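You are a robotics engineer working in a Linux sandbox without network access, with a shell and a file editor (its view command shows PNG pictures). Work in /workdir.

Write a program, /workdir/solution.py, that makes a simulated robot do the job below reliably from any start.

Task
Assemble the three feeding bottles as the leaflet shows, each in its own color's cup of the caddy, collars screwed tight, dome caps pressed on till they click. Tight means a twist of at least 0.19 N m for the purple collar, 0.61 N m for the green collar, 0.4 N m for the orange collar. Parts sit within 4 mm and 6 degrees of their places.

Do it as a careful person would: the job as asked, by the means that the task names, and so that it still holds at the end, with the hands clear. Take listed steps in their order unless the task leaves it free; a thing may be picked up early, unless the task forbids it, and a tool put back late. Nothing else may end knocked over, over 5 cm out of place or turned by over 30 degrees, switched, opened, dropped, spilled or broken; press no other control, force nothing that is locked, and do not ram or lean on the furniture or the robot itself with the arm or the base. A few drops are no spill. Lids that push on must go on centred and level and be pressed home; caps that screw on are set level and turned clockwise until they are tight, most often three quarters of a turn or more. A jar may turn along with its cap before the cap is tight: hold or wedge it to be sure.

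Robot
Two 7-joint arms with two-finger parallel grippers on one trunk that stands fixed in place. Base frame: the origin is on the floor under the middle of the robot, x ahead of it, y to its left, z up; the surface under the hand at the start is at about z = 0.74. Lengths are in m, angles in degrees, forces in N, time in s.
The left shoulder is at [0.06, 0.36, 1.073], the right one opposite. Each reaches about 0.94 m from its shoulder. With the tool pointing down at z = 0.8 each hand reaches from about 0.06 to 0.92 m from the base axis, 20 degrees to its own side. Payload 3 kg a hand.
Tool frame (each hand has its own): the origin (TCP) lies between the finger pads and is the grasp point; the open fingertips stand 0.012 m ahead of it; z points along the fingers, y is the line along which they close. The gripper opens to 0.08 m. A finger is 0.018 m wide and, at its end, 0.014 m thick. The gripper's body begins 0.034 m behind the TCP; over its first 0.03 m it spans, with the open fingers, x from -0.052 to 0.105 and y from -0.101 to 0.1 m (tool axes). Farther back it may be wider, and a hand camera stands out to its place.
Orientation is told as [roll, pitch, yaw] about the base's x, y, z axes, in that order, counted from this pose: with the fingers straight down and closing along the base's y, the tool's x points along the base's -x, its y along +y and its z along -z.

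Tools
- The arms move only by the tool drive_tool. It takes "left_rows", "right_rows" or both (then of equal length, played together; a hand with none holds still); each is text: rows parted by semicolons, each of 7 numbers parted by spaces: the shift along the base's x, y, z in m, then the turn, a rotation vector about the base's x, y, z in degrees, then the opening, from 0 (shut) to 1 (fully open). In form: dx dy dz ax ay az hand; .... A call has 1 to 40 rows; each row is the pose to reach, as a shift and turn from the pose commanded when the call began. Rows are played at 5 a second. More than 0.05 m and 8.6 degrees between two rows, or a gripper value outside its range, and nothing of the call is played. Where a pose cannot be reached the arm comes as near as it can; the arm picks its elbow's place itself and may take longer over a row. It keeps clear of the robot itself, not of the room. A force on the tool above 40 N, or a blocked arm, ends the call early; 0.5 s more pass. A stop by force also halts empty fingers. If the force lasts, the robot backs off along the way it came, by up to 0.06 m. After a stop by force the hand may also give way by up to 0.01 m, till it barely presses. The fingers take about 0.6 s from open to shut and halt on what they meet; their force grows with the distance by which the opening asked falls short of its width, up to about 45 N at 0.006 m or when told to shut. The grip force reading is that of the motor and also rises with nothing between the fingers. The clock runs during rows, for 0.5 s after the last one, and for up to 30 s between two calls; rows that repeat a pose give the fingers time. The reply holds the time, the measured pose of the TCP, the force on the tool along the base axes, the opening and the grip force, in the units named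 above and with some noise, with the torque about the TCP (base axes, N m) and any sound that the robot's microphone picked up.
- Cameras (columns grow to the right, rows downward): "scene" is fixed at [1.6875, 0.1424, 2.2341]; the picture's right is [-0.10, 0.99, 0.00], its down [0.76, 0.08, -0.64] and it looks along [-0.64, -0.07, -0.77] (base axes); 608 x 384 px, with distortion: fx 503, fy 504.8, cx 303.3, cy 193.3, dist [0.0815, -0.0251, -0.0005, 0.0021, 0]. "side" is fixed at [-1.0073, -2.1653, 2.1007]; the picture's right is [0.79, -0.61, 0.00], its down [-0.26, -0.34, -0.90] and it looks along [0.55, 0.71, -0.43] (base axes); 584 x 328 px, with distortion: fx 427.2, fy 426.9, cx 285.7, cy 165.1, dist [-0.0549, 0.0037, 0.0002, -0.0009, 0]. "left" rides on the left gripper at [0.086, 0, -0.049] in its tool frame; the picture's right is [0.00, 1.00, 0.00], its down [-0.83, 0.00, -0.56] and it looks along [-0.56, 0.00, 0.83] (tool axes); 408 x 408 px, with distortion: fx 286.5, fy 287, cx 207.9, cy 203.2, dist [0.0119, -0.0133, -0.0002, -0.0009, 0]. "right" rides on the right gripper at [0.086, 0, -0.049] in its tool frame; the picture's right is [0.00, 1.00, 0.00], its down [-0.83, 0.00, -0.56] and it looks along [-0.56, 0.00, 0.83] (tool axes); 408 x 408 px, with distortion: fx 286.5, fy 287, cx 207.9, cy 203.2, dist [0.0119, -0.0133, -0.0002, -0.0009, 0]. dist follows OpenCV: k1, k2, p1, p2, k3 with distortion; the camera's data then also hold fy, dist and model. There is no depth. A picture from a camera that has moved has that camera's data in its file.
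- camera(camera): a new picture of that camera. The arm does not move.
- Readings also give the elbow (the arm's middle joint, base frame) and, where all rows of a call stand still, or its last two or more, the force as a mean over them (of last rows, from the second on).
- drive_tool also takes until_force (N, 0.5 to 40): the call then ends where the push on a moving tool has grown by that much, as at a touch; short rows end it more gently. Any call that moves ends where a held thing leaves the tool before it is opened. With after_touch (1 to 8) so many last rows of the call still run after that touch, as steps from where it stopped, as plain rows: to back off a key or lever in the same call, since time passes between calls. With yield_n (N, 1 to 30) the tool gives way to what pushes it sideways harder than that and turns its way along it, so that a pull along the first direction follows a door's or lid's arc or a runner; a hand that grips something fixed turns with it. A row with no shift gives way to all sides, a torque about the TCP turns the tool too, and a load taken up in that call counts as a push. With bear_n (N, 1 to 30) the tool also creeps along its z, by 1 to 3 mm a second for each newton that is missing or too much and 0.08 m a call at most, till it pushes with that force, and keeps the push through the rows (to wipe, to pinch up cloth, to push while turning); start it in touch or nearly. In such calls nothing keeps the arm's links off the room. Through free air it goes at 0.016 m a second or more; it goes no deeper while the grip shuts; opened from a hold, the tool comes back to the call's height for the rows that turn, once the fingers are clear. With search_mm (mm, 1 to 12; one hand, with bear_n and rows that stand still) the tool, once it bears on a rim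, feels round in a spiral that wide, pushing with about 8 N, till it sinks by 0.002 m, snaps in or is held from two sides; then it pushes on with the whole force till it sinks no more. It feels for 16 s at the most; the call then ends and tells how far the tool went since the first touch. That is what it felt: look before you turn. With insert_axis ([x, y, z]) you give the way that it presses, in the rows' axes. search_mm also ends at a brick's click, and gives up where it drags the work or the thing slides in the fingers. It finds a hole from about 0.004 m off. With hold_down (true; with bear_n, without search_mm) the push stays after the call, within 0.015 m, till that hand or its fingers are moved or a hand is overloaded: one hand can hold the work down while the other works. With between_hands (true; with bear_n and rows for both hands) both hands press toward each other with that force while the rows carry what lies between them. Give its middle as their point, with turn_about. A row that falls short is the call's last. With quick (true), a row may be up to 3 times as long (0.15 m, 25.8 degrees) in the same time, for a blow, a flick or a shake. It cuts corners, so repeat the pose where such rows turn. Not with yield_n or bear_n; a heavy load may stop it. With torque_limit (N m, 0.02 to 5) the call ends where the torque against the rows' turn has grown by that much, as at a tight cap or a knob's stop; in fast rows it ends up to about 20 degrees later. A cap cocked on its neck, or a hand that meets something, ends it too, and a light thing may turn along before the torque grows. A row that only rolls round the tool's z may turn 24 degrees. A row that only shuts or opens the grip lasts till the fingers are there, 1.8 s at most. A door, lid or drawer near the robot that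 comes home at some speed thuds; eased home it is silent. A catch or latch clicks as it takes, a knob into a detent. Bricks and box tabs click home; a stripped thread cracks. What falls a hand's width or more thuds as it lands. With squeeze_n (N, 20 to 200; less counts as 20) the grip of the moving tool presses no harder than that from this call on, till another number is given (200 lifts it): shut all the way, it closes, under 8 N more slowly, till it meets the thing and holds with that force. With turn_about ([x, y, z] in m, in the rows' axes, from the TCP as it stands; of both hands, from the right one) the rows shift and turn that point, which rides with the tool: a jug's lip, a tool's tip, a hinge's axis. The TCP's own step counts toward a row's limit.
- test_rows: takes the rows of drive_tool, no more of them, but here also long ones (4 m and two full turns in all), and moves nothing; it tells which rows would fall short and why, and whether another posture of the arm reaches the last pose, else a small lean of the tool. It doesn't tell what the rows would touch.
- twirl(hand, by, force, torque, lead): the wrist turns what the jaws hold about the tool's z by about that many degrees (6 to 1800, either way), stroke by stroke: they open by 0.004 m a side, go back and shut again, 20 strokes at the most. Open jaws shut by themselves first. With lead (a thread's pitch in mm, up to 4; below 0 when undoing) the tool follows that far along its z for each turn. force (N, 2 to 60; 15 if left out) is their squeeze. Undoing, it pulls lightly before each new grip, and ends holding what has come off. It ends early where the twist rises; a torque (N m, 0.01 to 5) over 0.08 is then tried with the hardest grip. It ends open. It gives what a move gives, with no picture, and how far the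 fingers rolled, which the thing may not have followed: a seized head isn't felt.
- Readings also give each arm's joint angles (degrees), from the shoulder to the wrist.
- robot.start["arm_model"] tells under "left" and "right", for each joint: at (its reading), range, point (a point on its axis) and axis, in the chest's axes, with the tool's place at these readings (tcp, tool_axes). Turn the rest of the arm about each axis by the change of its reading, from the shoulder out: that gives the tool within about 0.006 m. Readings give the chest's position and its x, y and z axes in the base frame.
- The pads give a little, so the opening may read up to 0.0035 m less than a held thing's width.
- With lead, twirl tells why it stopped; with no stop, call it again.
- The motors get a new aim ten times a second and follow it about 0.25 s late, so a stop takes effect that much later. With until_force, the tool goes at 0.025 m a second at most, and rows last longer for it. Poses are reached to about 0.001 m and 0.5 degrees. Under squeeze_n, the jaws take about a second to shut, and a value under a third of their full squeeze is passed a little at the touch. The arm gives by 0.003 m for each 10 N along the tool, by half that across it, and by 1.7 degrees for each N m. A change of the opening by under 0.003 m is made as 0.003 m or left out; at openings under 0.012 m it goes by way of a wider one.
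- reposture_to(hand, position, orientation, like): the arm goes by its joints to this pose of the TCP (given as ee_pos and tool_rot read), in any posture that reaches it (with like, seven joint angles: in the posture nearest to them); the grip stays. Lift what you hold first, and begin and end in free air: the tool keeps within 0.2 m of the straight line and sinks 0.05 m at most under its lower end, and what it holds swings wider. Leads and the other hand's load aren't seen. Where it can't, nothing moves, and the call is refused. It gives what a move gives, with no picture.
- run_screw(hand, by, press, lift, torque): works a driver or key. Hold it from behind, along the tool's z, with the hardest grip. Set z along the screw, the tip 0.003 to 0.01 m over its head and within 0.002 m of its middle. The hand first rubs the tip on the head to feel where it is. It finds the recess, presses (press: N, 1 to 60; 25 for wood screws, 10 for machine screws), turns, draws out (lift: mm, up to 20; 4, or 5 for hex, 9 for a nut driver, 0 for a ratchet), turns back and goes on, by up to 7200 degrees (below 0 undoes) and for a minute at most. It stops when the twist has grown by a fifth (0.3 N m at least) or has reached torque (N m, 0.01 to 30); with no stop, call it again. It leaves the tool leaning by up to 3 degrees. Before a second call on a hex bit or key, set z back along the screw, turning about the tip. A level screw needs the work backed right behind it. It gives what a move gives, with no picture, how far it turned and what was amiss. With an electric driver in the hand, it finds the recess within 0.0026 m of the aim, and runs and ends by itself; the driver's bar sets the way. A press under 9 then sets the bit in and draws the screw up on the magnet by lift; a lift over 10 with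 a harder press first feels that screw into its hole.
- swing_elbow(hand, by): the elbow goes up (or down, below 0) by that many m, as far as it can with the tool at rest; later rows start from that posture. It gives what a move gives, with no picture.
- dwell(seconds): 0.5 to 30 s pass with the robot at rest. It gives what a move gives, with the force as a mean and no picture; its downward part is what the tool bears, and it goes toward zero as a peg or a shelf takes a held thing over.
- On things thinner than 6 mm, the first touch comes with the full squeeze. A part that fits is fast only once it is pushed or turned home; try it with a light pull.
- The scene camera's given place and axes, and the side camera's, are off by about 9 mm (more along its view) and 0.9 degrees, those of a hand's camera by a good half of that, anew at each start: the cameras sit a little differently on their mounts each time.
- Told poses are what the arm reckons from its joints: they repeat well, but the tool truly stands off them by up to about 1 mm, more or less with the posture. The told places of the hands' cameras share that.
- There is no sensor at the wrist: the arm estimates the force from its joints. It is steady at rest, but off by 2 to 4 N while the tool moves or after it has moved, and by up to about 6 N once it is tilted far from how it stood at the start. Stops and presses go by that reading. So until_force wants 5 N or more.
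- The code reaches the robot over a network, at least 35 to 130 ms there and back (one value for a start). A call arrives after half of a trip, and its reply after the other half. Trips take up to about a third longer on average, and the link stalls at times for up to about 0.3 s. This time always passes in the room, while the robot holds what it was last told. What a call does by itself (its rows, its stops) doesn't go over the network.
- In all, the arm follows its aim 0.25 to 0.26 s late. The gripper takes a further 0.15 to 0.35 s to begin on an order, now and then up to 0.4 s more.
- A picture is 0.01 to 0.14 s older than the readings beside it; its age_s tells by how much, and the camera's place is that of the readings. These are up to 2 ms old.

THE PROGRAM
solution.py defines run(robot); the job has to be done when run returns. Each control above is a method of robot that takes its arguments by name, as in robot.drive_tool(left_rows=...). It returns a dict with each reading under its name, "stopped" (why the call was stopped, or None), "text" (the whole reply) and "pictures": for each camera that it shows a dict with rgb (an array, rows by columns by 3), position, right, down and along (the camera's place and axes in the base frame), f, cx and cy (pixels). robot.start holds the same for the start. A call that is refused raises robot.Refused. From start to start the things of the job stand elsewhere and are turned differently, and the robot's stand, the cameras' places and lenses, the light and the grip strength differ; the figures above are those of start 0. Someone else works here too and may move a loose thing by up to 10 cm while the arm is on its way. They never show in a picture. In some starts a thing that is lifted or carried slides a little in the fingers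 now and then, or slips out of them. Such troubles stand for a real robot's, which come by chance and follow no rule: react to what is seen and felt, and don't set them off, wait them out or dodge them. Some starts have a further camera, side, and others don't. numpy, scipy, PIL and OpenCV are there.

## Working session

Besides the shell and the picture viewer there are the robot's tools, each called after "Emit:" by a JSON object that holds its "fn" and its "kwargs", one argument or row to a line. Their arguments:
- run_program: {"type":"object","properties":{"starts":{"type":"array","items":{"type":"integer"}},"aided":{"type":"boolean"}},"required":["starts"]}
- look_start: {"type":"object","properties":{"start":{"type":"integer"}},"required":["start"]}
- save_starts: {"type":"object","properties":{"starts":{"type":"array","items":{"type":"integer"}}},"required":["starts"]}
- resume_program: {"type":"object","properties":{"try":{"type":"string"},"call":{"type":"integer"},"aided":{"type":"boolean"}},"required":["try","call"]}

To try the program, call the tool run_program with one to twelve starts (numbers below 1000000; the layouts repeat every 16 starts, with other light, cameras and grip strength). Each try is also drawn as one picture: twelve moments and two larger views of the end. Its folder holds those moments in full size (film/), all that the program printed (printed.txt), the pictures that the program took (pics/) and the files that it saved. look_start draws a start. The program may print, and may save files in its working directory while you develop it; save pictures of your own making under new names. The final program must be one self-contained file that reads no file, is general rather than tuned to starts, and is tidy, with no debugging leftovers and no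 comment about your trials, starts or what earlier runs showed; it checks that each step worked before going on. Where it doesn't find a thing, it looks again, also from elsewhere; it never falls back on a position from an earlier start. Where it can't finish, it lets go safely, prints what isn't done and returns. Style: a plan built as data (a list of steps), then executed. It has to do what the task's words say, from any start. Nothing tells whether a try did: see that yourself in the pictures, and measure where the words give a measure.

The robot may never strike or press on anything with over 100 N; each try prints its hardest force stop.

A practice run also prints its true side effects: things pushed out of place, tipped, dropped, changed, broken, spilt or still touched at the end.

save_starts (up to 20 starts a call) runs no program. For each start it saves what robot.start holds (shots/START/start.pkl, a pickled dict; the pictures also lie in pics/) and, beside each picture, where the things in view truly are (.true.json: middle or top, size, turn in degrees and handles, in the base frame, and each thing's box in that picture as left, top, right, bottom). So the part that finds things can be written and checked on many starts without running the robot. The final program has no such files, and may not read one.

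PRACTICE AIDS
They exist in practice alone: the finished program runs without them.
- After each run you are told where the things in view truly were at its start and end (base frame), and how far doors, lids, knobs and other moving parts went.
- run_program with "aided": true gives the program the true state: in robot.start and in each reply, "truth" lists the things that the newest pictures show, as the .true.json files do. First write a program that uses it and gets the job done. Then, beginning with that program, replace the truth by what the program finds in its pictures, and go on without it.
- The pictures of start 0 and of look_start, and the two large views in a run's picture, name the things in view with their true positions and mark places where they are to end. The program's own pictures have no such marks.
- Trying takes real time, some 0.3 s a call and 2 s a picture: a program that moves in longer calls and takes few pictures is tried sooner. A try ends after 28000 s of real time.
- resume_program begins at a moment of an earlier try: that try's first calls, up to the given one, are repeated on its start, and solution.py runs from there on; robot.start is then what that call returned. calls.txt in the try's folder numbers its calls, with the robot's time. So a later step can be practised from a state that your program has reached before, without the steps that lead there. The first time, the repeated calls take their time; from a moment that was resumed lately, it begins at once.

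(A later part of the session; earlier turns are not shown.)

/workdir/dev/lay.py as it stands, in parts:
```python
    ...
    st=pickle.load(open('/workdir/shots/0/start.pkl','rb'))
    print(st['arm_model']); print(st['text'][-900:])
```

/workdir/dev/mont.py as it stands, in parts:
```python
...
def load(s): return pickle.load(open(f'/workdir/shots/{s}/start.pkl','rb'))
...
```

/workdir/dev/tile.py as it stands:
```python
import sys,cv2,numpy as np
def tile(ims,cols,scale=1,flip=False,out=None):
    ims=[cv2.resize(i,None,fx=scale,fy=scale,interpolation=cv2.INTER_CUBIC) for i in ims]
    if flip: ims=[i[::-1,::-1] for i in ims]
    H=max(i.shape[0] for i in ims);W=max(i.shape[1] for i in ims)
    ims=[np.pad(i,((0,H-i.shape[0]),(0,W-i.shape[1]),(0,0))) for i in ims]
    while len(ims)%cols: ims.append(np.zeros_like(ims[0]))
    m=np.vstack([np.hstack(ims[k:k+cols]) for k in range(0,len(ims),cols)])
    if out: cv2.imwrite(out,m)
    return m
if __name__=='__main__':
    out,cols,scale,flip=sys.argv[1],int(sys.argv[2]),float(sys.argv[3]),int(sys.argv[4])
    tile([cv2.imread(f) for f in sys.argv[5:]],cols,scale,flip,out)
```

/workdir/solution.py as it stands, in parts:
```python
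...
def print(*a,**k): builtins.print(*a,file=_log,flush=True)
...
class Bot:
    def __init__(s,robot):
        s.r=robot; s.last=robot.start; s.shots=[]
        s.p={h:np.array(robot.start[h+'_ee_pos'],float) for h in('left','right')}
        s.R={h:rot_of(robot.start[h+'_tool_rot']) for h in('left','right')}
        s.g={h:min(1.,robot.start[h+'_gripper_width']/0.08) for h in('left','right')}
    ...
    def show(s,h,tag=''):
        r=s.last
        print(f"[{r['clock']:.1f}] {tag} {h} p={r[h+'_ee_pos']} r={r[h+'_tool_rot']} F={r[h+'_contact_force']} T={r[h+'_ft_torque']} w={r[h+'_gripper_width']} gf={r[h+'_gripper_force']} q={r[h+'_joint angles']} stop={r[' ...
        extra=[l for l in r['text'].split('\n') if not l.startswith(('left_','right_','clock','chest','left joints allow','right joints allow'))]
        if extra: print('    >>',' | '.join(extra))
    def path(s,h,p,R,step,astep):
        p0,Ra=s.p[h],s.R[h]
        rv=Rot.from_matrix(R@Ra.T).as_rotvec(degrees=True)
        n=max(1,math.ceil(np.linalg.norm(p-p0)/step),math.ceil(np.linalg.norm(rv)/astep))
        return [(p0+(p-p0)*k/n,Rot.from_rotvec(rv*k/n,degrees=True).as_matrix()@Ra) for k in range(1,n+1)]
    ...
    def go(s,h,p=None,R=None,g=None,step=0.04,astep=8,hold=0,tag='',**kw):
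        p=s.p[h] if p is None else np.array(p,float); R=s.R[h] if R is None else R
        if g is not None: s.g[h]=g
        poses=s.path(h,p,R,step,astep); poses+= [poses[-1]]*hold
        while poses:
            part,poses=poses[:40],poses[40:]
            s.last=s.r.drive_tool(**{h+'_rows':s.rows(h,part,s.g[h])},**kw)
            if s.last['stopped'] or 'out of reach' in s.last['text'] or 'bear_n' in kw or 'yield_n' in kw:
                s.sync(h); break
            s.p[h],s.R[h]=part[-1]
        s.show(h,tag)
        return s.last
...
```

Emit:
{"fn": "run_program", "kwargs": {
  "starts": [1],
  "aided": true
}}

```text
start 1: the program ran to its end; ended at 193 s after 147 calls; force stops 0; side effects: fb green dome is still touched; picture: runs/014_start1/film.png
truly, at the start (base frame, m): bottle caddy middle [0.713, 0.005, 0.758], turned -101.0 degrees; purple feeding bottle middle [0.601, 0.236, 0.793], turned -83.0 degrees; bottle nipple middle [0.44, -0.191, 0.762], turned -79.0 degrees; green feeding bottle middle [0.677, -0.269, 0.793], turned -176.0 degrees; bottle nipple middle [0.556, -0.012, 0.762], turned 144.0 degrees; orange feeding bottle middle [0.737, 0.198, 0.793], turned -93.0 degrees; bottle nipple middle [0.629, -0.177, 0.762], turned 44.0 degrees; purple collar middle [0.53, -0.211, 0.752], turned -79.0 degrees; purple dome cap middle [0.442, 0.124, 0.76], turned 144.0 degrees; green collar middle [0.498, 0.229, 0.752], turned -3.0 degrees; green dome cap middle [0.726, -0.179, 0.76], turned -27.0 degrees; orange collar middle [0.764, -0.329, 0.752], turned -59.0 degrees; orange dome cap middle [0.6, 0.088, 0.76], turned -15.0 degrees; leaflet middle [0.902, 0.075, 0.873], turned -88.0 degrees
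truly, at the end (base frame, m): bottle caddy middle [0.713, 0.005, 0.758], turned -101.0 degrees; purple feeding bottle middle [0.601, 0.236, 0.793], turned -83.0 degrees; bottle nipple middle [0.44, -0.191, 0.762], turned -79.0 degrees; green feeding bottle middle [0.713, 0.007, 0.802], turned -125.0 degrees; bottle nipple middle [0.556, -0.012, 0.762], turned 144.0 degrees; orange feeding bottle middle [0.737, 0.198, 0.793], turned -93.0 degrees; bottle nipple middle [0.712, 0.006, 0.872], turned 115.0 degrees; purple collar middle [0.53, -0.211, 0.752], turned -79.0 degrees; purple dome cap middle [0.442, 0.124, 0.76], turned 144.0 degrees; green collar middle [0.713, 0.007, 0.856], turned 176.0 degrees; green dome cap middle [0.713, 0.007, 0.881], turned -9.0 degrees; orange collar middle [0.764, -0.329, 0.752], turned -59.0 degrees; orange dome cap middle [0.6, 0.088, 0.76], turned -15.0 degrees; leaflet middle [0.902, 0.075, 0.873], turned -88.0 degrees
```

```bash
cd /workdir; grep -v -E '^\[[0-9.]+\]  (left|right)' runs/014_start1/log.txt | sed -e 's/ q=\[[^]]*\]//' -e 's/stop=None//' | cut -c1-250
```

```text
[13.6] grip green f right p=[0.6772, -0.2687, 0.8422] r=[-0.1, 0.0, -0.1] F=[-1.0, -0.9, 0.7] T=[0.1, -0.16, 0.01] w=0.0433 gf=20.3 
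[20.6] bottle down right p=[0.7138, 0.0055, 0.8518] r=[-0.1, 0.0, -0.1] F=[-1.2, -0.7, 1.6] T=[-0.13, -0.15, 0.04] w=0.043 gf=20.8 stop=stopped in row 10 (right hand): the force on the tool changed by as much as was asked; the commanded pose now lies
    >> stopped in row 10 (right hand): the force on the tool changed by as much as was asked; the commanded pose now lies on the row's line, as far along as the tool got
      T [(' caddy', [0.713, 0.005, 0.758], -101.0, 0), ('bottle', [0.712, 0.006, 0.802], -176.0, 0)]
[34.0] grip nipple right p=[0.628, -0.1768, 0.7621] r=[0.0, 0.0, -19.8] F=[-1.0, 1.7, 1.1] T=[-0.27, -0.21, -0.05] w=0.026 gf=18.7 
[41.1] nipple down right p=[0.7116, 0.0063, 0.8718] r=[0.1, 0.1, 0.1] F=[-1.3, -0.5, 1.1] T=[-0.18, -0.07, 0.16] w=0.026 gf=18.3 stop=stopped in row 9 (right hand): the force on the tool changed by as much as was asked; the commanded pose now lies on
    >> stopped in row 9 (right hand): the force on the tool changed by as much as was asked; the commanded pose now lies on the row's line, as far along as the tool got
      T [(' caddy', [0.713, 0.005, 0.758], -101.0, 0), ('bottle', [0.712, 0.006, 0.802], -176.0, 0), ('nipple', [0.712, 0.006, 0.872], 64.0, 0)]
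[58.1] grip green coll left p=[0.4981, 0.2293, 0.7597] r=[-0.2, 0.0, 0.1] F=[-0.1, 0.6, -1.3] T=[-0.07, -0.12, 0.09] w=0.0533 gf=20.2 
[67.1] collar down left p=[0.7117, 0.0069, 0.8762] r=[-0.1, -0.2, 0.1] F=[0.8, 2.1, -1.4] T=[-0.13, 0.07, -0.08] w=0.0533 gf=19.9 stop=stopped in row 18 (left hand): the force on the tool changed by as much as was asked; the commanded pose now lies o
    >> stopped in row 18 (left hand): the force on the tool changed by as much as was asked; the commanded pose now lies on the row's line, as far along as the tool got
      T [(' caddy', [0.713, 0.005, 0.758], -101.0, 0), ('bottle', [0.712, 0.006, 0.802], -176.0, 0), ('nipple', [0.712, 0.006, 0.872], 64.0, 0), ('collar', [0.711, 0.007, 0.869], -3.0, 6)]
[73.3] press left p=[0.7127, 0.0053, 0.8658] r=[0.0, 0.3, 40.0] F=[-2.7, 3.2, 13.0] T=[-0.13, 0.2, -0.01] w=0.0519 gf=34.2 
[75.2] turn left p=[0.7129, 0.0052, 0.8653] r=[0.0, 0.0, -19.7] F=[0.1, 2.6, 12.3] T=[-0.11, 0.24, -0.09] w=0.0519 gf=34.0 
      T [(' caddy', [0.713, 0.005, 0.758], -101.0, 0), ('bottle', [0.714, 0.005, 0.802], -179.0, 0), ('nipple', [0.713, 0.005, 0.872], 61.0, 0), ('collar', [0.714, 0.005, 0.861], -63.0, 0)]
[77.0] turn left p=[0.7132, 0.005, 0.8646] r=[0.3, -0.1, -79.8] F=[0.4, 2.6, 12.2] T=[-0.29, -0.06, -0.11] w=0.0519 gf=34.4 
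      T [(' caddy', [0.713, 0.005, 0.758], -101.0, 0), ('bottle', [0.714, 0.004, 0.802], 178.0, 0), ('nipple', [0.712, 0.004, 0.872], 58.0, 0), ('collar', [0.713, 0.004, 0.861], -123.0, 0)]
[78.8] turn left p=[0.7134, 0.0045, 0.8641] r=[0.3, 0.2, -139.8] F=[2.0, -0.4, 11.9] T=[0.08, 0.15, 0.02] w=0.0519 gf=34.4 
      T [(' caddy', [0.713, 0.005, 0.758], -101.0, 0), ('bottle', [0.713, 0.003, 0.803], 176.0, 0), ('nipple', [0.712, 0.004, 0.872], 56.0, 0), ('collar', [0.713, 0.004, 0.86], 177.0, 0)]
[89.8] press left p=[0.7126, 0.0054, 0.8663] r=[-0.1, 0.0, 40.1] F=[-1.9, 1.0, 13.3] T=[0.18, 0.13, -0.13] w=0.0519 gf=33.7 
[91.8] turn left p=[0.7131, 0.0046, 0.8656] r=[-0.1, -0.1, -19.8] F=[0.3, 1.1, 12.0] T=[-0.1, 0.32, -0.01] w=0.0519 gf=34.4 
      T [(' caddy', [0.713, 0.005, 0.758], -101.0, 0), ('bottle', [0.712, 0.004, 0.802], 175.0, 0), ('nipple', [0.711, 0.005, 0.872], 55.0, 0), ('collar', [0.712, 0.004, 0.859], 117.0, 0)]
[93.6] turn left p=[0.7122, 0.0041, 0.8651] r=[0.0, -0.1, -79.9] F=[-1.2, -0.9, 12.8] T=[-0.15, 0.31, -0.12] w=0.0519 gf=34.2 
      T [(' caddy', [0.713, 0.005, 0.758], -101.0, 0), ('bottle', [0.712, 0.005, 0.802], 175.0, 0), ('nipple', [0.711, 0.005, 0.872], 55.0, 0), ('collar', [0.712, 0.005, 0.859], 57.0, 0)]
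[95.6] turn left p=[0.7122, 0.0045, 0.8644] r=[0.0, 0.1, -139.9] F=[-0.4, -0.6, 12.7] T=[0.18, 0.17, -0.01] w=0.0519 gf=33.9 
      T [(' caddy', [0.713, 0.005, 0.758], -101.0, 0), ('bottle', [0.713, 0.005, 0.802], 174.0, 0), ('nipple', [0.712, 0.005, 0.872], 54.0, 0), ('collar', [0.713, 0.005, 0.858], -3.0, 0)]
[106.7] press left p=[0.7125, 0.0054, 0.866] r=[0.0, 0.1, 39.9] F=[-0.1, 2.1, 11.8] T=[0.16, 0.4, -0.09] w=0.0519 gf=33.7 
[108.4] turn left p=[0.7134, 0.0054, 0.8653] r=[0.0, 0.1, -20.0] F=[1.3, 0.7, 11.4] T=[0.04, 0.16, -0.11] w=0.0519 gf=33.2 
      T [(' caddy', [0.713, 0.005, 0.758], -101.0, 0), ('bottle', [0.714, 0.005, 0.802], 170.0, 0), ('nipple', [0.713, 0.005, 0.872], 50.0, 0), ('collar', [0.714, 0.005, 0.857], -63.0, 0)]
[110.2] turn left p=[0.7134, 0.0054, 0.8648] r=[0.2, -0.1, -79.7] F=[2.1, 1.4, 10.8] T=[0.04, 0.35, 0.01] w=0.0519 gf=33.8 
      T [(' caddy', [0.713, 0.005, 0.758], -101.0, 0), ('bottle', [0.714, 0.004, 0.802], 168.0, 0), ('nipple', [0.713, 0.004, 0.872], 48.0, 0), ('collar', [0.713, 0.004, 0.857], -123.0, 0)]
[112.2] turn left p=[0.7134, 0.0048, 0.8645] r=[0.3, 0.2, -140.0] F=[2.0, -1.9, 12.2] T=[0.04, -0.06, -0.1] w=0.0519 gf=34.0 
      T [(' caddy', [0.713, 0.005, 0.758], -101.0, 0), ('bottle', [0.713, 0.004, 0.803], 165.0, 1), ('nipple', [0.711, 0.004, 0.872], 45.0, 1), ('collar', [0.712, 0.004, 0.856], 177.0, 1)]
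[123.4] press left p=[0.7126, 0.0051, 0.8661] r=[0.1, 0.2, 40.0] F=[-1.8, 3.1, 12.5] T=[0.1, 0.12, -0.14] w=0.0517 gf=34.1 
[125.1] turn left p=[0.7129, 0.005, 0.8656] r=[-0.3, 0.0, -19.9] F=[-0.1, 1.6, 11.7] T=[-0.23, 0.24, -0.05] w=0.0519 gf=34.2 
      T [(' caddy', [0.713, 0.005, 0.758], -101.0, 0), ('bottle', [0.712, 0.005, 0.802], 157.0, 0), ('nipple', [0.712, 0.005, 0.872], 37.0, 0), ('collar', [0.712, 0.005, 0.855], 116.0, 0)]
[127.1] turn left p=[0.7131, 0.0038, 0.8656] r=[0.0, -0.1, -79.9] F=[-0.3, -1.2, 12.0] T=[-0.12, 0.44, -0.08] w=0.0517 gf=34.0 
      T [(' caddy', [0.713, 0.005, 0.758], -101.0, 0), ('bottle', [0.713, 0.004, 0.802], 113.0, 0), ('nipple', [0.713, 0.005, 0.872], -7.0, 0), ('collar', [0.713, 0.004, 0.855], 57.0, 0)]
[128.9] turn left p=[0.7127, 0.0043, 0.8656] r=[0.1, 0.2, -140.0] F=[-1.0, 0.0, 14.8] T=[-0.03, 0.26, 0.0] w=0.0517 gf=33.4 
      T [(' caddy', [0.713, 0.005, 0.758], -101.0, 0), ('bottle', [0.713, 0.004, 0.802], 54.0, 0), ('nipple', [0.713, 0.005, 0.872], -66.0, 0), ('collar', [0.713, 0.004, 0.855], -4.0, 0)]
[140.4] press left p=[0.7125, 0.0054, 0.8661] r=[0.0, 0.4, 40.0] F=[-1.8, 2.8, 11.7] T=[0.11, 0.05, 0.02] w=0.0517 gf=34.2 
[142.2] turn left p=[0.7128, 0.0044, 0.8661] r=[-0.2, 0.1, -19.9] F=[0.2, 0.7, 12.9] T=[0.08, 0.31, -0.12] w=0.0517 gf=34.2 
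      T [(' caddy', [0.713, 0.005, 0.758], -101.0, 0), ('bottle', [0.713, 0.004, 0.802], -6.0, 0), ('nipple', [0.713, 0.004, 0.872], -126.0, 0), ('collar', [0.713, 0.004, 0.855], -64.0, 0)]
[144.2] turn left p=[0.7129, 0.0043, 0.8662] r=[-0.1, -0.1, -79.9] F=[0.0, -1.1, 13.0] T=[-0.02, 0.17, 0.04] w=0.0517 gf=33.9 
      T [(' caddy', [0.713, 0.005, 0.758], -101.0, 0), ('bottle', [0.713, 0.004, 0.802], -65.0, 0), ('nipple', [0.713, 0.003, 0.872], 174.0, 0), ('collar', [0.713, 0.004, 0.855], -124.0, 0)]
[146.0] turn left p=[0.7126, 0.0042, 0.8662] r=[0.2, 0.2, -139.8] F=[-1.5, 0.3, 15.4] T=[0.0, 0.25, 0.02] w=0.0517 gf=33.9 
      T [(' caddy', [0.713, 0.005, 0.758], -101.0, 0), ('bottle', [0.713, 0.004, 0.802], -124.0, 0), ('nipple', [0.712, 0.003, 0.872], 115.0, 0), ('collar', [0.712, 0.004, 0.855], 177.0, 0)]
[169.2] grip green dome right p=[0.7256, -0.1794, 0.7642] r=[0.1, 0.0, -19.7] F=[-0.4, 0.0, 2.2] T=[-0.14, -0.12, 0.31] w=0.0466 gf=17.4 
      T [(' caddy', [0.713, 0.005, 0.758], -101.0, 0), ('bottle', [0.712, 0.005, 0.802], -124.0, 0), ('nipple', [0.711, 0.005, 0.872], 115.0, 0), ('collar', [0.712, 0.005, 0.856], 176.0, 0), ('me cap', [0.711, 0.006, 0.926], -8.0, 0)]
[177.2] dome down right p=[0.7119, 0.006, 0.8921] r=[0.3, 0.2, -0.1] F=[0.0, 0.1, 2.4] T=[-0.19, -0.13, 0.05] w=0.0491 gf=20.4 stop=stopped in row 15 (right hand): the force on the tool changed by as much as was asked; the commanded pose now lies on 
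    >> stopped in row 15 (right hand): the force on the tool changed by as much as was asked; the commanded pose now lies on the row's line, as far along as the tool got
      T [(' caddy', [0.713, 0.005, 0.758], -101.0, 0), ('bottle', [0.712, 0.005, 0.802], -124.0, 0), ('nipple', [0.711, 0.005, 0.872], 115.0, 0), ('collar', [0.712, 0.005, 0.856], 176.0, 0), ('me cap', [0.712, 0.006, 0.888], -8.0, 0)]
[179.5] push right p=[0.7122, 0.006, 0.8921] r=[0.2, 0.1, -0.1] F=[-0.6, -0.3, 5.3] T=[-0.27, -0.13, 0.04] w=0.0489 gf=32.8 
      T [(' caddy', [0.713, 0.005, 0.758], -101.0, 0), ('bottle', [0.712, 0.005, 0.802], -124.0, 0), ('nipple', [0.711, 0.005, 0.872], 115.0, 0), ('collar', [0.712, 0.005, 0.856], 176.0, 0), ('me cap', [0.712, 0.006, 0.888], -8.0, 0)]
[180.7] push right p=[0.7124, 0.0061, 0.892] r=[0.1, 0.1, -0.2] F=[-0.9, -1.1, 7.9] T=[-0.29, -0.09, 0.02] w=0.0489 gf=33.3 
      T [(' caddy', [0.713, 0.005, 0.758], -101.0, 0), ('bottle', [0.712, 0.005, 0.802], -124.0, 0), ('nipple', [0.712, 0.005, 0.872], 115.0, 0), ('collar', [0.712, 0.005, 0.855], 177.0, 0), ('me cap', [0.712, 0.006, 0.888], -8.0, 0)]
[181.9] push right p=[0.7123, 0.0063, 0.8919] r=[0.0, 0.0, -0.1] F=[-0.3, -1.7, 10.0] T=[-0.31, -0.11, 0.05] w=0.0489 gf=33.0 
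      T [(' caddy', [0.713, 0.005, 0.758], -101.0, 0), ('bottle', [0.712, 0.005, 0.802], -124.0, 0), ('nipple', [0.712, 0.005, 0.872], 115.0, 0), ('collar', [0.712, 0.005, 0.855], 177.0, 0), ('me cap', [0.712, 0.006, 0.888], -8.0, 0)]
[183.2] push right p=[0.7126, 0.0063, 0.8918] r=[-0.1, -0.1, -0.2] F=[-0.2, -1.7, 13.2] T=[-0.43, 0.11, 0.09] w=0.0489 gf=33.0 
      T [(' caddy', [0.713, 0.005, 0.758], -101.0, 0), ('bottle', [0.712, 0.005, 0.802], -124.0, 0), ('nipple', [0.712, 0.005, 0.872], 115.0, 0), ('collar', [0.712, 0.005, 0.855], 176.0, 0), ('me cap', [0.712, 0.006, 0.888], -8.0, 0)]
[184.4] push right p=[0.7126, 0.0062, 0.8918] r=[-0.1, -0.2, -0.2] F=[0.1, -0.8, 14.5] T=[-0.46, 0.1, 0.09] w=0.0489 gf=34.0 
      T [(' caddy', [0.713, 0.005, 0.758], -101.0, 0), ('bottle', [0.712, 0.005, 0.802], -124.0, 0), ('nipple', [0.712, 0.005, 0.872], 115.0, 0), ('collar', [0.712, 0.005, 0.855], 176.0, 0), ('me cap', [0.712, 0.006, 0.888], -8.0, 0)]
[185.6] push right p=[0.7129, 0.0061, 0.8914] r=[-0.1, -0.2, -0.2] F=[-0.3, -0.9, 17.2] T=[-0.52, 0.12, 0.09] w=0.0489 gf=33.2 
      T [(' caddy', [0.713, 0.005, 0.758], -101.0, 0), ('bottle', [0.712, 0.005, 0.802], -125.0, 0), ('nipple', [0.712, 0.005, 0.872], 115.0, 0), ('collar', [0.713, 0.005, 0.855], 176.0, 0), ('me cap', [0.713, 0.006, 0.888], -8.0, 1)]
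[186.8] push right p=[0.7132, 0.0066, 0.8904] r=[-0.2, -0.3, -0.2] F=[-2.3, -0.5, 20.1] T=[-0.59, -0.06, 0.05] w=0.0489 gf=33.6 
      T [(' caddy', [0.713, 0.005, 0.758], -101.0, 0), ('bottle', [0.713, 0.005, 0.802], -125.0, 0), ('nipple', [0.712, 0.005, 0.872], 115.0, 0), ('collar', [0.713, 0.005, 0.855], 176.0, 0), ('me cap', [0.713, 0.007, 0.887], -8.0, 2)]
[188.0] push right p=[0.7128, 0.0061, 0.8828] r=[0.2, 0.0, -0.1] F=[-0.6, -1.7, 11.5] T=[-0.02, 0.08, 0.07] w=0.0491 gf=34.1 
    >> heard: snap
      T [(' caddy', [0.713, 0.005, 0.758], -101.0, 0), ('bottle', [0.712, 0.006, 0.802], -125.0, 0), ('nipple', [0.712, 0.006, 0.872], 115.0, 0), ('collar', [0.712, 0.006, 0.856], 176.0, 0), ('me cap', [0.712, 0.006, 0.881], -9.0, 0)]
[189.2] push right p=[0.7127, 0.006, 0.8828] r=[0.3, -0.1, -0.1] F=[-0.4, -1.7, 15.6] T=[-0.04, 0.15, 0.07] w=0.0491 gf=34.0 
      T [(' caddy', [0.713, 0.005, 0.758], -101.0, 0), ('bottle', [0.712, 0.006, 0.802], -125.0, 0), ('nipple', [0.712, 0.006, 0.872], 115.0, 0), ('collar', [0.712, 0.006, 0.856], 176.0, 0), ('me cap', [0.712, 0.006, 0.881], -9.0, 0)]
[190.4] push right p=[0.7128, 0.0061, 0.8828] r=[0.3, -0.1, -0.1] F=[-1.1, -2.1, 18.9] T=[-0.07, 0.19, 0.06] w=0.0491 gf=33.8 
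      T [(' caddy', [0.713, 0.005, 0.758], -101.0, 0), ('bottle', [0.712, 0.006, 0.802], -125.0, 0), ('nipple', [0.712, 0.006, 0.872], 115.0, 0), ('collar', [0.712, 0.006, 0.856], 176.0, 0), ('me cap', [0.712, 0.006, 0.881], -9.0, 0)]
[191.6] push right p=[0.7131, 0.0063, 0.8828] r=[0.2, -0.1, -0.1] F=[-2.1, -2.7, 22.1] T=[-0.11, 0.23, 0.05] w=0.0491 gf=33.9 
      T [(' caddy', [0.713, 0.005, 0.758], -101.0, 0), ('bottle', [0.713, 0.006, 0.802], -125.0, 0), ('nipple', [0.712, 0.006, 0.872], 115.0, 0), ('collar', [0.713, 0.006, 0.856], 176.0, 0), ('me cap', [0.713, 0.006, 0.881], -9.0, 0)]
[192.8] push right p=[0.7133, 0.0065, 0.8828] r=[0.2, -0.1, -0.1] F=[-3.2, -3.5, 25.5] T=[-0.13, 0.27, 0.06] w=0.0491 gf=34.2 
      T [(' caddy', [0.713, 0.005, 0.758], -101.0, 0), ('bottle', [0.713, 0.007, 0.802], -125.0, 0), ('nipple', [0.712, 0.006, 0.872], 115.0, 0), ('collar', [0.713, 0.007, 0.856], 176.0, 0), ('me cap', [0.713, 0.007, 0.881], -9.0, 0)]
```

```bash
cd /workdir; ls runs/014_start1/pics | head -8; ls runs/014_start1/pics | wc -l; cat runs/014_start1/pics/005_right.json 2>/dev/null | head -c 700; du -sh runs/014_start1; df -h /workdir | tail -1; grep -n "test_rows" -r dev/*.py | head; cat dev/e1.py | head -40
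```

```text
000_left.json
000_left.png
000_right.json
000_right.png
000_scene.json
000_scene.png
000_side.json
000_side.png
80
31M	runs/014_start1
/dev/vda        252G  1.6G   80G   2% /
def run(robot):
    b=Bot(robot)
    print(robot.start.keys()); print(robot.start.get('truth'))
    b.go('right',b.p['right']+[-0.1,-0.15,0.05])
    print(b.last.keys(), b.last['pictures'].keys()); print(b.last['text'])
    # leaflet of start 1
    c=np.array([0.902,0.075,0.875])
    for d,dy,dz in [(0.40,0,0),(0.22,0.12,0.055),(0.22,0,0.055),(0.22,-0.12,0.055),(0.22,-0.12,-0.045),(0.22,0.0,-0.045),(0.22,0.12,-0.045)]:
        t=c+[dz*0.55-0.02,dy,dz]
        p,R=b.view('left',t,d,0,-18)
        print(p)
        b.go('left',p,R); b.pic('left','leaflet')
    b.go('left',[0.55,0.1,1.0],down(0))
    for t in [(0.442,0.124,0.76),(0.498,0.229,0.752),(0.556,-0.012,0.762),(0.601,0.236,0.80)]:
        p,R=b.view('left',t,0.16 if t[2]<0.79 else 0.19,0,0)
        b.go('left',[p[0],p[1],0.95],R); b.go('left',p,R); b.pic('left','part'); b.go('left',[p[0],p[1],0.95],R)
    b.save()
```

```bash
mkdir -p /workdir/dev/src; cd /workdir/dev; cat > src/00_head.py <<'E'
"""Assemble three feeding bottles in their caddy.

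The hand cameras find the parts by fitting their outlines to the pictures. The plan then
puts on bottles, nipples, collars and dome caps in the order of the leaflet. A collar is
run down in the cup, and tightened in the air while the other hand holds the bottle.

Lengths are in m, angles in degrees. A pose is (x, y, z, yaw, pitch) in the base frame;
at pitch 0 the fingers point down, and a negative pitch swings them toward the heading.
"""
import itertools
import math
from dataclasses import dataclass, field

import cv2
import numpy as np
from scipy.ndimage import map_coordinates
from scipy.optimize import least_squares, linear_sum_assignment
from scipy.spatial.transform import Rotation

TABLE = 0.74
UP = np.array([0.0, 0.0, 1.0])
COLOURS = ('purple', 'green', 'orange')


class Setback(Exception):
    """A step did not go as it should have."""

E
cat > src/10_motion.py <<'E'

# ---------------------------------------------------------------------------- the arms

DOWN = np.diag([-1.0, 1.0, -1.0])
JAW_SPAN = 0.08
WRIST_BACK, WRIST_ASIDE, WRIST_REACH = 0.207, 0.088, 0.712
TWIST_RANGE = (-195.0, 105.0)


def tool_axes(yaw, pitch=0.0):
    return Rotation.from_euler('yz', [pitch, yaw], degrees=True).as_matrix() @ DOWN


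def heading(angle):
    return np.array([math.cos(math.radians(angle)), math.sin(math.radians(angle)), 0.0])


def bearing(vector):
    return math.degrees(math.atan2(vector[1], vector[0]))


def nearest_turn(angle, to):
    return angle + 360.0 * round((to - angle) / 360.0)


def pose_at(xy, z, yaw, pitch=0.0):
    return np.array([xy[0], xy[1], z, yaw, pitch], float)


def raised(pose, by):
    return pose + np.array([0.0, 0.0, by, 0.0, 0.0])


class Arm:
    """The readings of one arm, the pose it was last sent to, and what it can reach."""

    def __init__(self, side, start):
        self.side = side
        self.sign = 1 if side == 'left' else -1
        self.shoulder = np.add(start['chest position'], start['arm_model'][side]['point'][0])
        self.load = None
        self.read(start, 0.0)
        self.read(start, self.azimuth(self.pos) + self.sign * self.joints[6])
        self.opening = min(1.0, self.width / JAW_SPAN)
        self.rebase()

    def read(self, reply, yaw_near):
        self.pos, angles, self.force, self.torque, self.joints = (
            np.array(reply[f'{self.side}_{key}'], float)
            for key in ('ee_pos', 'tool_rot', 'contact_force', 'ft_torque', 'joint angles'))
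        self.width = float(reply[f'{self.side}_gripper_width'])
        self.axes = Rotation.from_euler('xyz', angles, degrees=True).as_matrix() @ DOWN
        yaw = nearest_turn(bearing(self.axes[:, 1]) - 90.0, yaw_near)
        pitch = math.degrees(math.atan2(-self.axes[:, 2] @ heading(yaw), -self.axes[2, 2]))
        self.pose = np.array([*self.pos, yaw, pitch])

    def rebase(self):
        """Count the next rows from where the tool is; true while it presses on nothing."""
        self.aim, self.aim_axes = self.pose.copy(), self.axes

    def azimuth(self, point):
        return bearing(point[:2] - self.shoulder[:2])

    def yaws(self, point):
        """The least and the greatest yaw that the wrist allows over a point."""
        return sorted(self.azimuth(point) + self.sign * twist for twist in TWIST_RANGE)

    def wrist(self, pose):
        along = tool_axes(*pose[3:])[:, 2]
        flange = pose[:3] - WRIST_BACK * along
        aside = self.shoulder - flange
        aside -= (aside @ along) * along
        return flange + WRIST_ASIDE * aside / np.linalg.norm(aside)

    def slack(self, pose):
        """How much farther the arm could stretch."""
        return WRIST_REACH - np.linalg.norm(self.wrist(pose) - self.shoulder)

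    def drawn_in(self, pose):
        """The pose, drawn level toward the shoulder as far as the arm's length demands."""
        pose = pose.copy()
        while self.slack(pose) < 0.0:
            pose[:3] -= 0.002 * heading(self.azimuth(pose))
        return pose

    def line(self, goal, step, turn):
        """Poses from the last aim to the goal, at most step and turn apart."""
        way = goal - self.aim
        count = max(1, math.ceil(np.linalg.norm(way[:3]) / step),
                    math.ceil(np.linalg.norm(way[3:]) / turn))
        return [self.aim + way * (k + 1) / count for k in range(count)]

    def rows(self, poses):
        rows = []
        for pose in poses:
            turn = Rotation.from_matrix(tool_axes(*pose[3:]) @ self.aim_axes.T)
            numbers = (*(pose[:3] - self.aim[:3]), *turn.as_rotvec(degrees=True), self.opening)
            rows.append(' '.join(f'{number:.5f}' for number in numbers))
        return ';'.join(rows)


class Mover:
    """Turns poses into calls of drive_tool and keeps both arms' readings up to date."""

    def __init__(self, robot):
        self.robot = robot
        self.arms = [Arm(side, robot.start) for side in ('left', 'right')]
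        self.heard = ''

    def other(self, arm):
        return self.arms[1 - self.arms.index(arm)]

    def play(self, paths, **options):
        """Play each arm's poses together. Tells why they ended early, or None."""
        length = max(len(path) for path in paths.values())
        paths = {arm: path + path[-1:] * (length - len(path)) for arm, path in paths.items()}
        self.heard, first = '', 0
        while first < length:
            last = first + 1
            while last < min(length, first + 40) and all(
                    abs(path[last][3] - arm.aim[3]) < 170.0 for arm, path in paths.items()):
                last += 1
            rows = {f'{arm.side}_rows': arm.rows(path[first:last]) for arm, path in paths.items()}
            reply = self.robot.drive_tool(**rows, **options)
            self.heard += ' '.join(
                line for line in reply['text'].splitlines() if line.startswith('heard'))
            stop = reply['stopped'] or ('out of reach' if 'out of reach' in reply['text'] else None)
            for arm in self.arms:
                goal = paths[arm][last - 1] if arm in paths else arm.aim
                arm.read(reply, (arm.aim[3] + goal[3]) / 2)
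                if arm in paths and stop:
                    arm.rebase()
                elif arm in paths:
                    arm.aim, arm.aim_axes = goal, tool_axes(*goal[3:])
            if stop:
                return stop
            first = last
        return None

    def push(self, arm, goal, step=0.004, turn=8.0, hold=0, **options):
        """Go on from the last aim, which lies beyond the tool while it presses."""
        return self.play({arm: arm.line(goal, step, turn) + [goal] * hold}, **options)

    def move_all(self, goals, step=0.045, turn=8.0, hold=0):
        """Move through free air."""
        for arm in goals:
            arm.rebase()
        stop = self.play({arm: arm.line(goal, step, turn) + [goal] * hold
                          for arm, goal in goals.items()})
        if stop:
            raise Setback(stop)

    def move(self, arm, goal, **options):
        self.move_all({arm: goal}, **options)

    def settle(self, arm, goal):
        """Move through free air, and take out what error is left."""
        for _ in range(3):
            self.move(arm, goal, step=0.02, hold=1)
            if np.linalg.norm(arm.pos - goal[:3]) < 0.0004:
                break

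    def jaws(self, arm, width, **options):
        arm.opening = min(1.0, width / JAW_SPAN)
        self.play({arm: [arm.aim] * 4}, **options)

E
cat > rec.py <<'E'

# ---- development recorder (not part of the final program)
import pickle as _pk, time as _time
class _Rec:
    def __init__(s,r):
        s.r=r; s.start=r.start; s.Refused=r.Refused; s.shots=[]; s.f=open('log.txt','w'); s.last=r.start; s.n=0; s.tag=''
    def log(s,*a): print(*a,file=s.f,flush=True)
    def __getattr__(s,name):
        fn=getattr(s.r,name)
        def call(**k):
            rep=fn(**k); s.n+=1
            if name=='camera':
                c=k['camera']
                s.shots.append(dict(cam=c,n=s.n,tag=s.tag,pic=rep['pictures'][c],truth=rep.get('truth'),read={a:b for a,b in s.last.items() if a not in('pictures','truth','arm_model')}))
                s.log(f'#{s.n} pic {len(s.shots)-1} {c}')
            elif name=='test_rows': s.log(f'#{s.n} test',rep['text'])
            else:
                s.last=rep; o={a:b for a,b in k.items() if not a.endswith('_rows')}
                for h in('left','right'):
                    if h+'_rows' in k or k.get('hand')==h:
                        n=k.get(h+'_rows','').count(';')+1
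                        s.log(f"#{s.n} [{rep['clock']:.0f}] {h[0].upper()} {n}r p={rep[h+'_ee_pos']} r={rep[h+'_tool_rot']} F={rep[h+'_contact_force']} Tz={rep[h+'_ft_torque'][2]} w={rep[h+'_gripper_width']} q={[round(v) for v in rep[h+'_joint angles']]} {o or ''}")
                ex=[l for l in rep['text'].split('\n') if not l.startswith(('left_','right_','clock','chest','left joints allow','right joints allow','stops so far'))]
                if ex: s.log('    >>',' | '.join(ex)[:400])
            return rep
        return call
    def save(s): _pk.dump(s.shots,open('shots.pkl','wb'))
E
cat > e8.py <<'E'
def run(robot):
    robot=_Rec(robot); m=Mover(robot); L,R=m.arms; rng=np.random.default_rng(int(1e4*L.pos[0]))
    T={}
    def pic(a,tag):
        robot.tag=tag; r=robot.camera(camera=a.side)
        for t in r['truth']: T[(t['name'],round(t['centre'][0],1),round(t['centre'][1],1)) if 'nipple' in t['name'] else t['name']]=t
    m.move_all({a:pose_at(a.pos,max(a.pos[2],1.1),*a.pose[3:]) for a in m.arms})
    for x,y,z,yaw in((0.40,0.33,1.14,0),(0.62,0.30,1.12,-90),(0.62,0.18,1.12,80)):
        m.move_all({a:pose_at((x,a.sign*y),z,a.sign*yaw) for a in m.arms},hold=1)
        for a in m.arms: pic(a,'survey')
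    park={a:pose_at((0.36,a.sign*0.48),1.10,0) for a in m.arms}
    m.move_all(park)
    for a in m.arms:
        c=np.array(T['bottle caddy']['centre'])
        for tw in(-110,60):
            p=a.drawn_in(pose_at(c,0.94,a.azimuth(c)+a.sign*tw)); p[:3]-=0.03*heading(p[3])*0; m.move(a,p,hold=1); pic(a,'caddy')
        for kind in ('feeding','collar','dome','nipple'):
            cs=[t for t in T.values() if kind in t['name'] and a.slack(pose_at(t['centre'],0.93,0))>0 and a.sign*t['centre'][1]>-0.1]
            if not cs: continue
            c=np.array(cs[rng.integers(len(cs))]['centre'])
            m.move(a,pose_at(c,0.93 if kind=='feeding' else 0.89,a.azimuth(c)+rng.uniform(-60,60)),hold=1); pic(a,'pre '+kind)
        m.move(a,a.drawn_in(raised(a.pose,0.1))); m.move(a,park[a])
    robot.save()
E
cat src/00_head.py src/10_motion.py rec.py e8.py > ../solution.py; python -c "import ast;ast.parse(open('../solution.py').read())"
```

```text
(no output)
```

Emit:
{"fn": "run_program", "kwargs": {
  "starts": [18,29],
  "aided": true
}}

```text
start 18: the program ran to its end; ended at 67 s after 42 calls; force stops 0; side effects: none; picture: runs/015_start18/film.png
truly, at the start (base frame, m): bottle caddy middle [0.853, 0.124, 0.758], turned 93.0 degrees; purple feeding bottle middle [0.673, -0.052, 0.793], turned 84.0 degrees; bottle nipple middle [0.801, -0.319, 0.762], turned 15.0 degrees; green feeding bottle middle [0.846, -0.233, 0.793], turned 133.0 degrees; bottle nipple middle [0.718, 0.056, 0.762], turned -118.0 degrees; orange feeding bottle middle [0.584, 0.135, 0.793], turned -172.0 degrees; bottle nipple middle [0.726, -0.386, 0.762], turned -61.0 degrees; purple collar middle [0.501, 0.006, 0.752], turned 0.0 degrees; purple dome cap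 middle [0.805, 0.385, 0.76], turned 148.0 degrees; green collar middle [0.675, 0.335, 0.752], turned 29.0 degrees; green dome cap middle [0.651, -0.185, 0.76], turned 160.0 degrees; orange collar middle [0.719, -0.295, 0.752], turned -51.0 degrees; orange dome cap middle [0.668, 0.152, 0.76], turned 96.0 degrees
truly, at the end (base frame, m): bottle caddy middle [0.853, 0.124, 0.758], turned 93.0 degrees; purple feeding bottle middle [0.673, -0.052, 0.793], turned 84.0 degrees; bottle nipple middle [0.801, -0.319, 0.762], turned 15.0 degrees; green feeding bottle middle [0.846, -0.233, 0.793], turned 133.0 degrees; bottle nipple middle [0.718, 0.056, 0.762], turned -118.0 degrees; orange feeding bottle middle [0.584, 0.135, 0.793], turned -172.0 degrees; bottle nipple middle [0.726, -0.386, 0.762], turned -61.0 degrees; purple collar middle [0.501, 0.006, 0.752], turned 0.0 degrees; purple dome cap middle [0.805, 0.385, 0.76], turned 148.0 degrees; green collar middle [0.675, 0.335, 0.752], turned 29.0 degrees; green dome cap middle [0.651, -0.185, 0.76], turned 160.0 degrees; orange collar middle [0.719, -0.295, 0.752], turned -51.0 degrees; orange dome cap middle [0.668, 0.152, 0.76], turned 96.0 degrees

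start 29: the program ran to its end; ended at 63 s after 38 calls; force stops 0; side effects: none; picture: runs/015_start29/film.png
truly, at the start (base frame, m): bottle caddy middle [0.69, -0.09, 0.758], turned -90.0 degrees; purple feeding bottle middle [0.575, -0.1, 0.793], turned -162.0 degrees; bottle nipple middle [0.512, -0.185, 0.762], turned -112.0 degrees; green feeding bottle middle [0.584, -0.332, 0.793], turned -168.0 degrees; bottle nipple middle [0.783, -0.089, 0.762], turned 1.0 degrees; orange feeding bottle middle [0.673, 0.186, 0.793], turned -25.0 degrees; bottle nipple middle [0.586, -0.211, 0.762], turned 77.0 degrees; purple collar middle [0.723, -0.361, 0.752], turned 77.0 degrees; purple dome cap middle [0.481, -0.016, 0.76], turned 121.0 degrees; green collar middle [0.363, -0.004, 0.752], turned -138.0 degrees; green dome cap middle [0.471, -0.439, 0.76], turned 2.0 degrees; orange collar middle [0.639, -0.459, 0.752], turned 89.0 degrees; orange dome cap middle [0.399, -0.18, 0.76], turned 40.0 degrees
truly, at the end (base frame, m): bottle caddy middle [0.69, -0.09, 0.758], turned -90.0 degrees; purple feeding bottle middle [0.575, -0.1, 0.793], turned -162.0 degrees; bottle nipple middle [0.512, -0.185, 0.762], turned -112.0 degrees; green feeding bottle middle [0.584, -0.332, 0.793], turned -168.0 degrees; bottle nipple middle [0.783, -0.089, 0.762], turned 1.0 degrees; orange feeding bottle middle [0.673, 0.186, 0.793], turned -25.0 degrees; bottle nipple middle [0.586, -0.211, 0.762], turned 77.0 degrees; purple collar middle [0.723, -0.361, 0.752], turned 77.0 degrees; purple dome cap middle [0.481, -0.016, 0.76], turned 121.0 degrees; green collar middle [0.363, -0.004, 0.752], turned -138.0 degrees; green dome cap middle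 [0.471, -0.439, 0.76], turned 2.0 degrees; orange collar middle [0.639, -0.459, 0.752], turned 89.0 degrees; orange dome cap middle [0.399, -0.18, 0.76], turned 40.0 degrees
```

```bash
cd /workdir/dev; cat > sh.py <<'E'
import pickle,sys,cv2
from tile import tile
def shots(run): return pickle.load(open(f'/workdir/runs/{run}/shots.pkl','rb'))
if __name__=='__main__':
    S=shots(sys.argv[1]); idx=eval(sys.argv[2]); 
    tile([S[i]['pic']['rgb'][...,::-1] for i in idx],int(sys.argv[3]),float(sys.argv[4]) if len(sys.argv)>4 else 1,True,'/workdir/v/a.png')
E
python sh.py 015_start18 "range(12)" 4; cut -c1-170 ../runs/015_start18/log.txt | head -30
```

```text
#1 [1] L 3r p=[0.6095, 0.2746, 1.0998] r=[-0.1, 0.0, 0.1] F=[0.9, -1.1, -0.2] Tz=0.07 w=0.08 q=[5, 0, 4, 114, 0, 66, 9] 
#1 [1] R 3r p=[0.6303, -0.2116, 1.1006] r=[0.0, -0.1, 0.0] F=[-0.6, -0.3, -1.0] Tz=-0.07 w=0.08 q=[10, 6, 5, 107, 0, 67, 15] 
    >> head pan, tilt: [3.6, 44.9]
#2 [3] L 7r p=[0.4003, 0.3305, 1.14] r=[0.2, 0.0, 0.0] F=[0.5, 0.9, 0.7] Tz=-0.04 w=0.08 q=[4, -40, 1, 145, 0, 75, 4] 
#2 [3] R 7r p=[0.4005, -0.3297, 1.1393] r=[0.0, 0.0, 0.0] F=[0.9, 1.7, -2.2] Tz=-0.02 w=0.08 q=[6, -40, -1, 145, -1, 74, 6] 
    >> head pan, tilt: [3.6, 44.9]
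#3 pic 0 left
#4 pic 1 right
#5 [6] L 13r p=[0.6194, 0.2998, 1.12] r=[0.0, 0.0, -90.1] F=[0.3, -1.6, 1.6] Tz=0.18 w=0.08 q=[16, 1, -10, 110, 0, 69, -84] 
#5 [6] R 13r p=[0.6203, -0.2998, 1.12] r=[-0.1, 0.0, 90.2] F=[0.4, -0.3, -1.2] Tz=0.05 w=0.08 q=[19, 1, -13, 110, 0, 69, -84] 
    >> head pan, tilt: [3.6, 44.9]
#6 pic 2 left
#7 pic 3 right
#8 [11] L 21r p=[0.6206, 0.1852, 1.1208] r=[-0.1, -0.1, 72.4] F=[0.0, 0.1, 0.4] Tz=0.18 w=0.08 q=[23, 5, -6, 105, 0, 70, 89] 
#8 [11] R 21r p=[0.6196, -0.185, 1.1203] r=[0.1, 0.0, -72.7] F=[1.4, -0.9, 0.6] Tz=0.02 w=0.08 q=[25, 5, -8, 105, 1, 70, 90] 
    >> head pan, tilt: [3.6, 44.9]
#9 [12] L 2r p=[0.6203, 0.18, 1.1203] r=[-0.1, 0.0, 80.0] F=[0.7, -0.9, 1.6] Tz=0.09 w=0.08 q=[24, 5, -6, 105, 0, 70, 97] 
#9 [12] R 2r p=[0.6195, -0.18, 1.1204] r=[0.2, 0.0, -80.2] F=[-0.9, 0.9, -1.0] Tz=0.01 w=0.08 q=[26, 5, -8, 105, 1, 70, 98] 
    >> head pan, tilt: [3.6, 44.9]
#10 pic 4 left
#11 pic 5 right
#12 [16] L 11r p=[0.3601, 0.4795, 1.1001] r=[0.2, 0.0, 0.3] F=[-0.7, -1.4, 1.0] Tz=0.21 w=0.08 q=[16, -50, -31, 152, -24, 76, 1] 
#12 [16] R 11r p=[0.3609, -0.4801, 1.1001] r=[0.0, 0.1, -0.1] F=[0.7, 0.1, -1.5] Tz=-0.09 w=0.08 q=[18, -51, -32, 151, -25, 76, 2] 
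    >> head pan, tilt: [3.6, 44.9]
#13 [20] L 17r p=[0.8223, 0.1338, 0.9395] r=[0.0, 0.0, -126.7] F=[0.5, -0.6, 0.8] Tz=-0.02 w=0.08 q=[26, 62, -22, 44, 20, 77, -116] 
    >> head pan, tilt: [3.6, 44.9]
#14 pic 6 left
#15 [25] L 21r p=[0.8223, 0.1323, 0.94] r=[-0.2, -0.1, 35.9] F=[0.1, 0.6, 0.2] Tz=0.12 w=0.08 q=[33, 65, -39, 43, 36, 80, 42] 
    >> head pan, tilt: [3.6, 44.9]
#16 [26] L 2r p=[0.8224, 0.1324, 0.9403] r=[-0.3, -0.1, 43.2] F=[-0.2, -0.2, 0.7] Tz=0.11 w=0.08 q=[33, 65, -40, 43, 36, 80, 50] 
```

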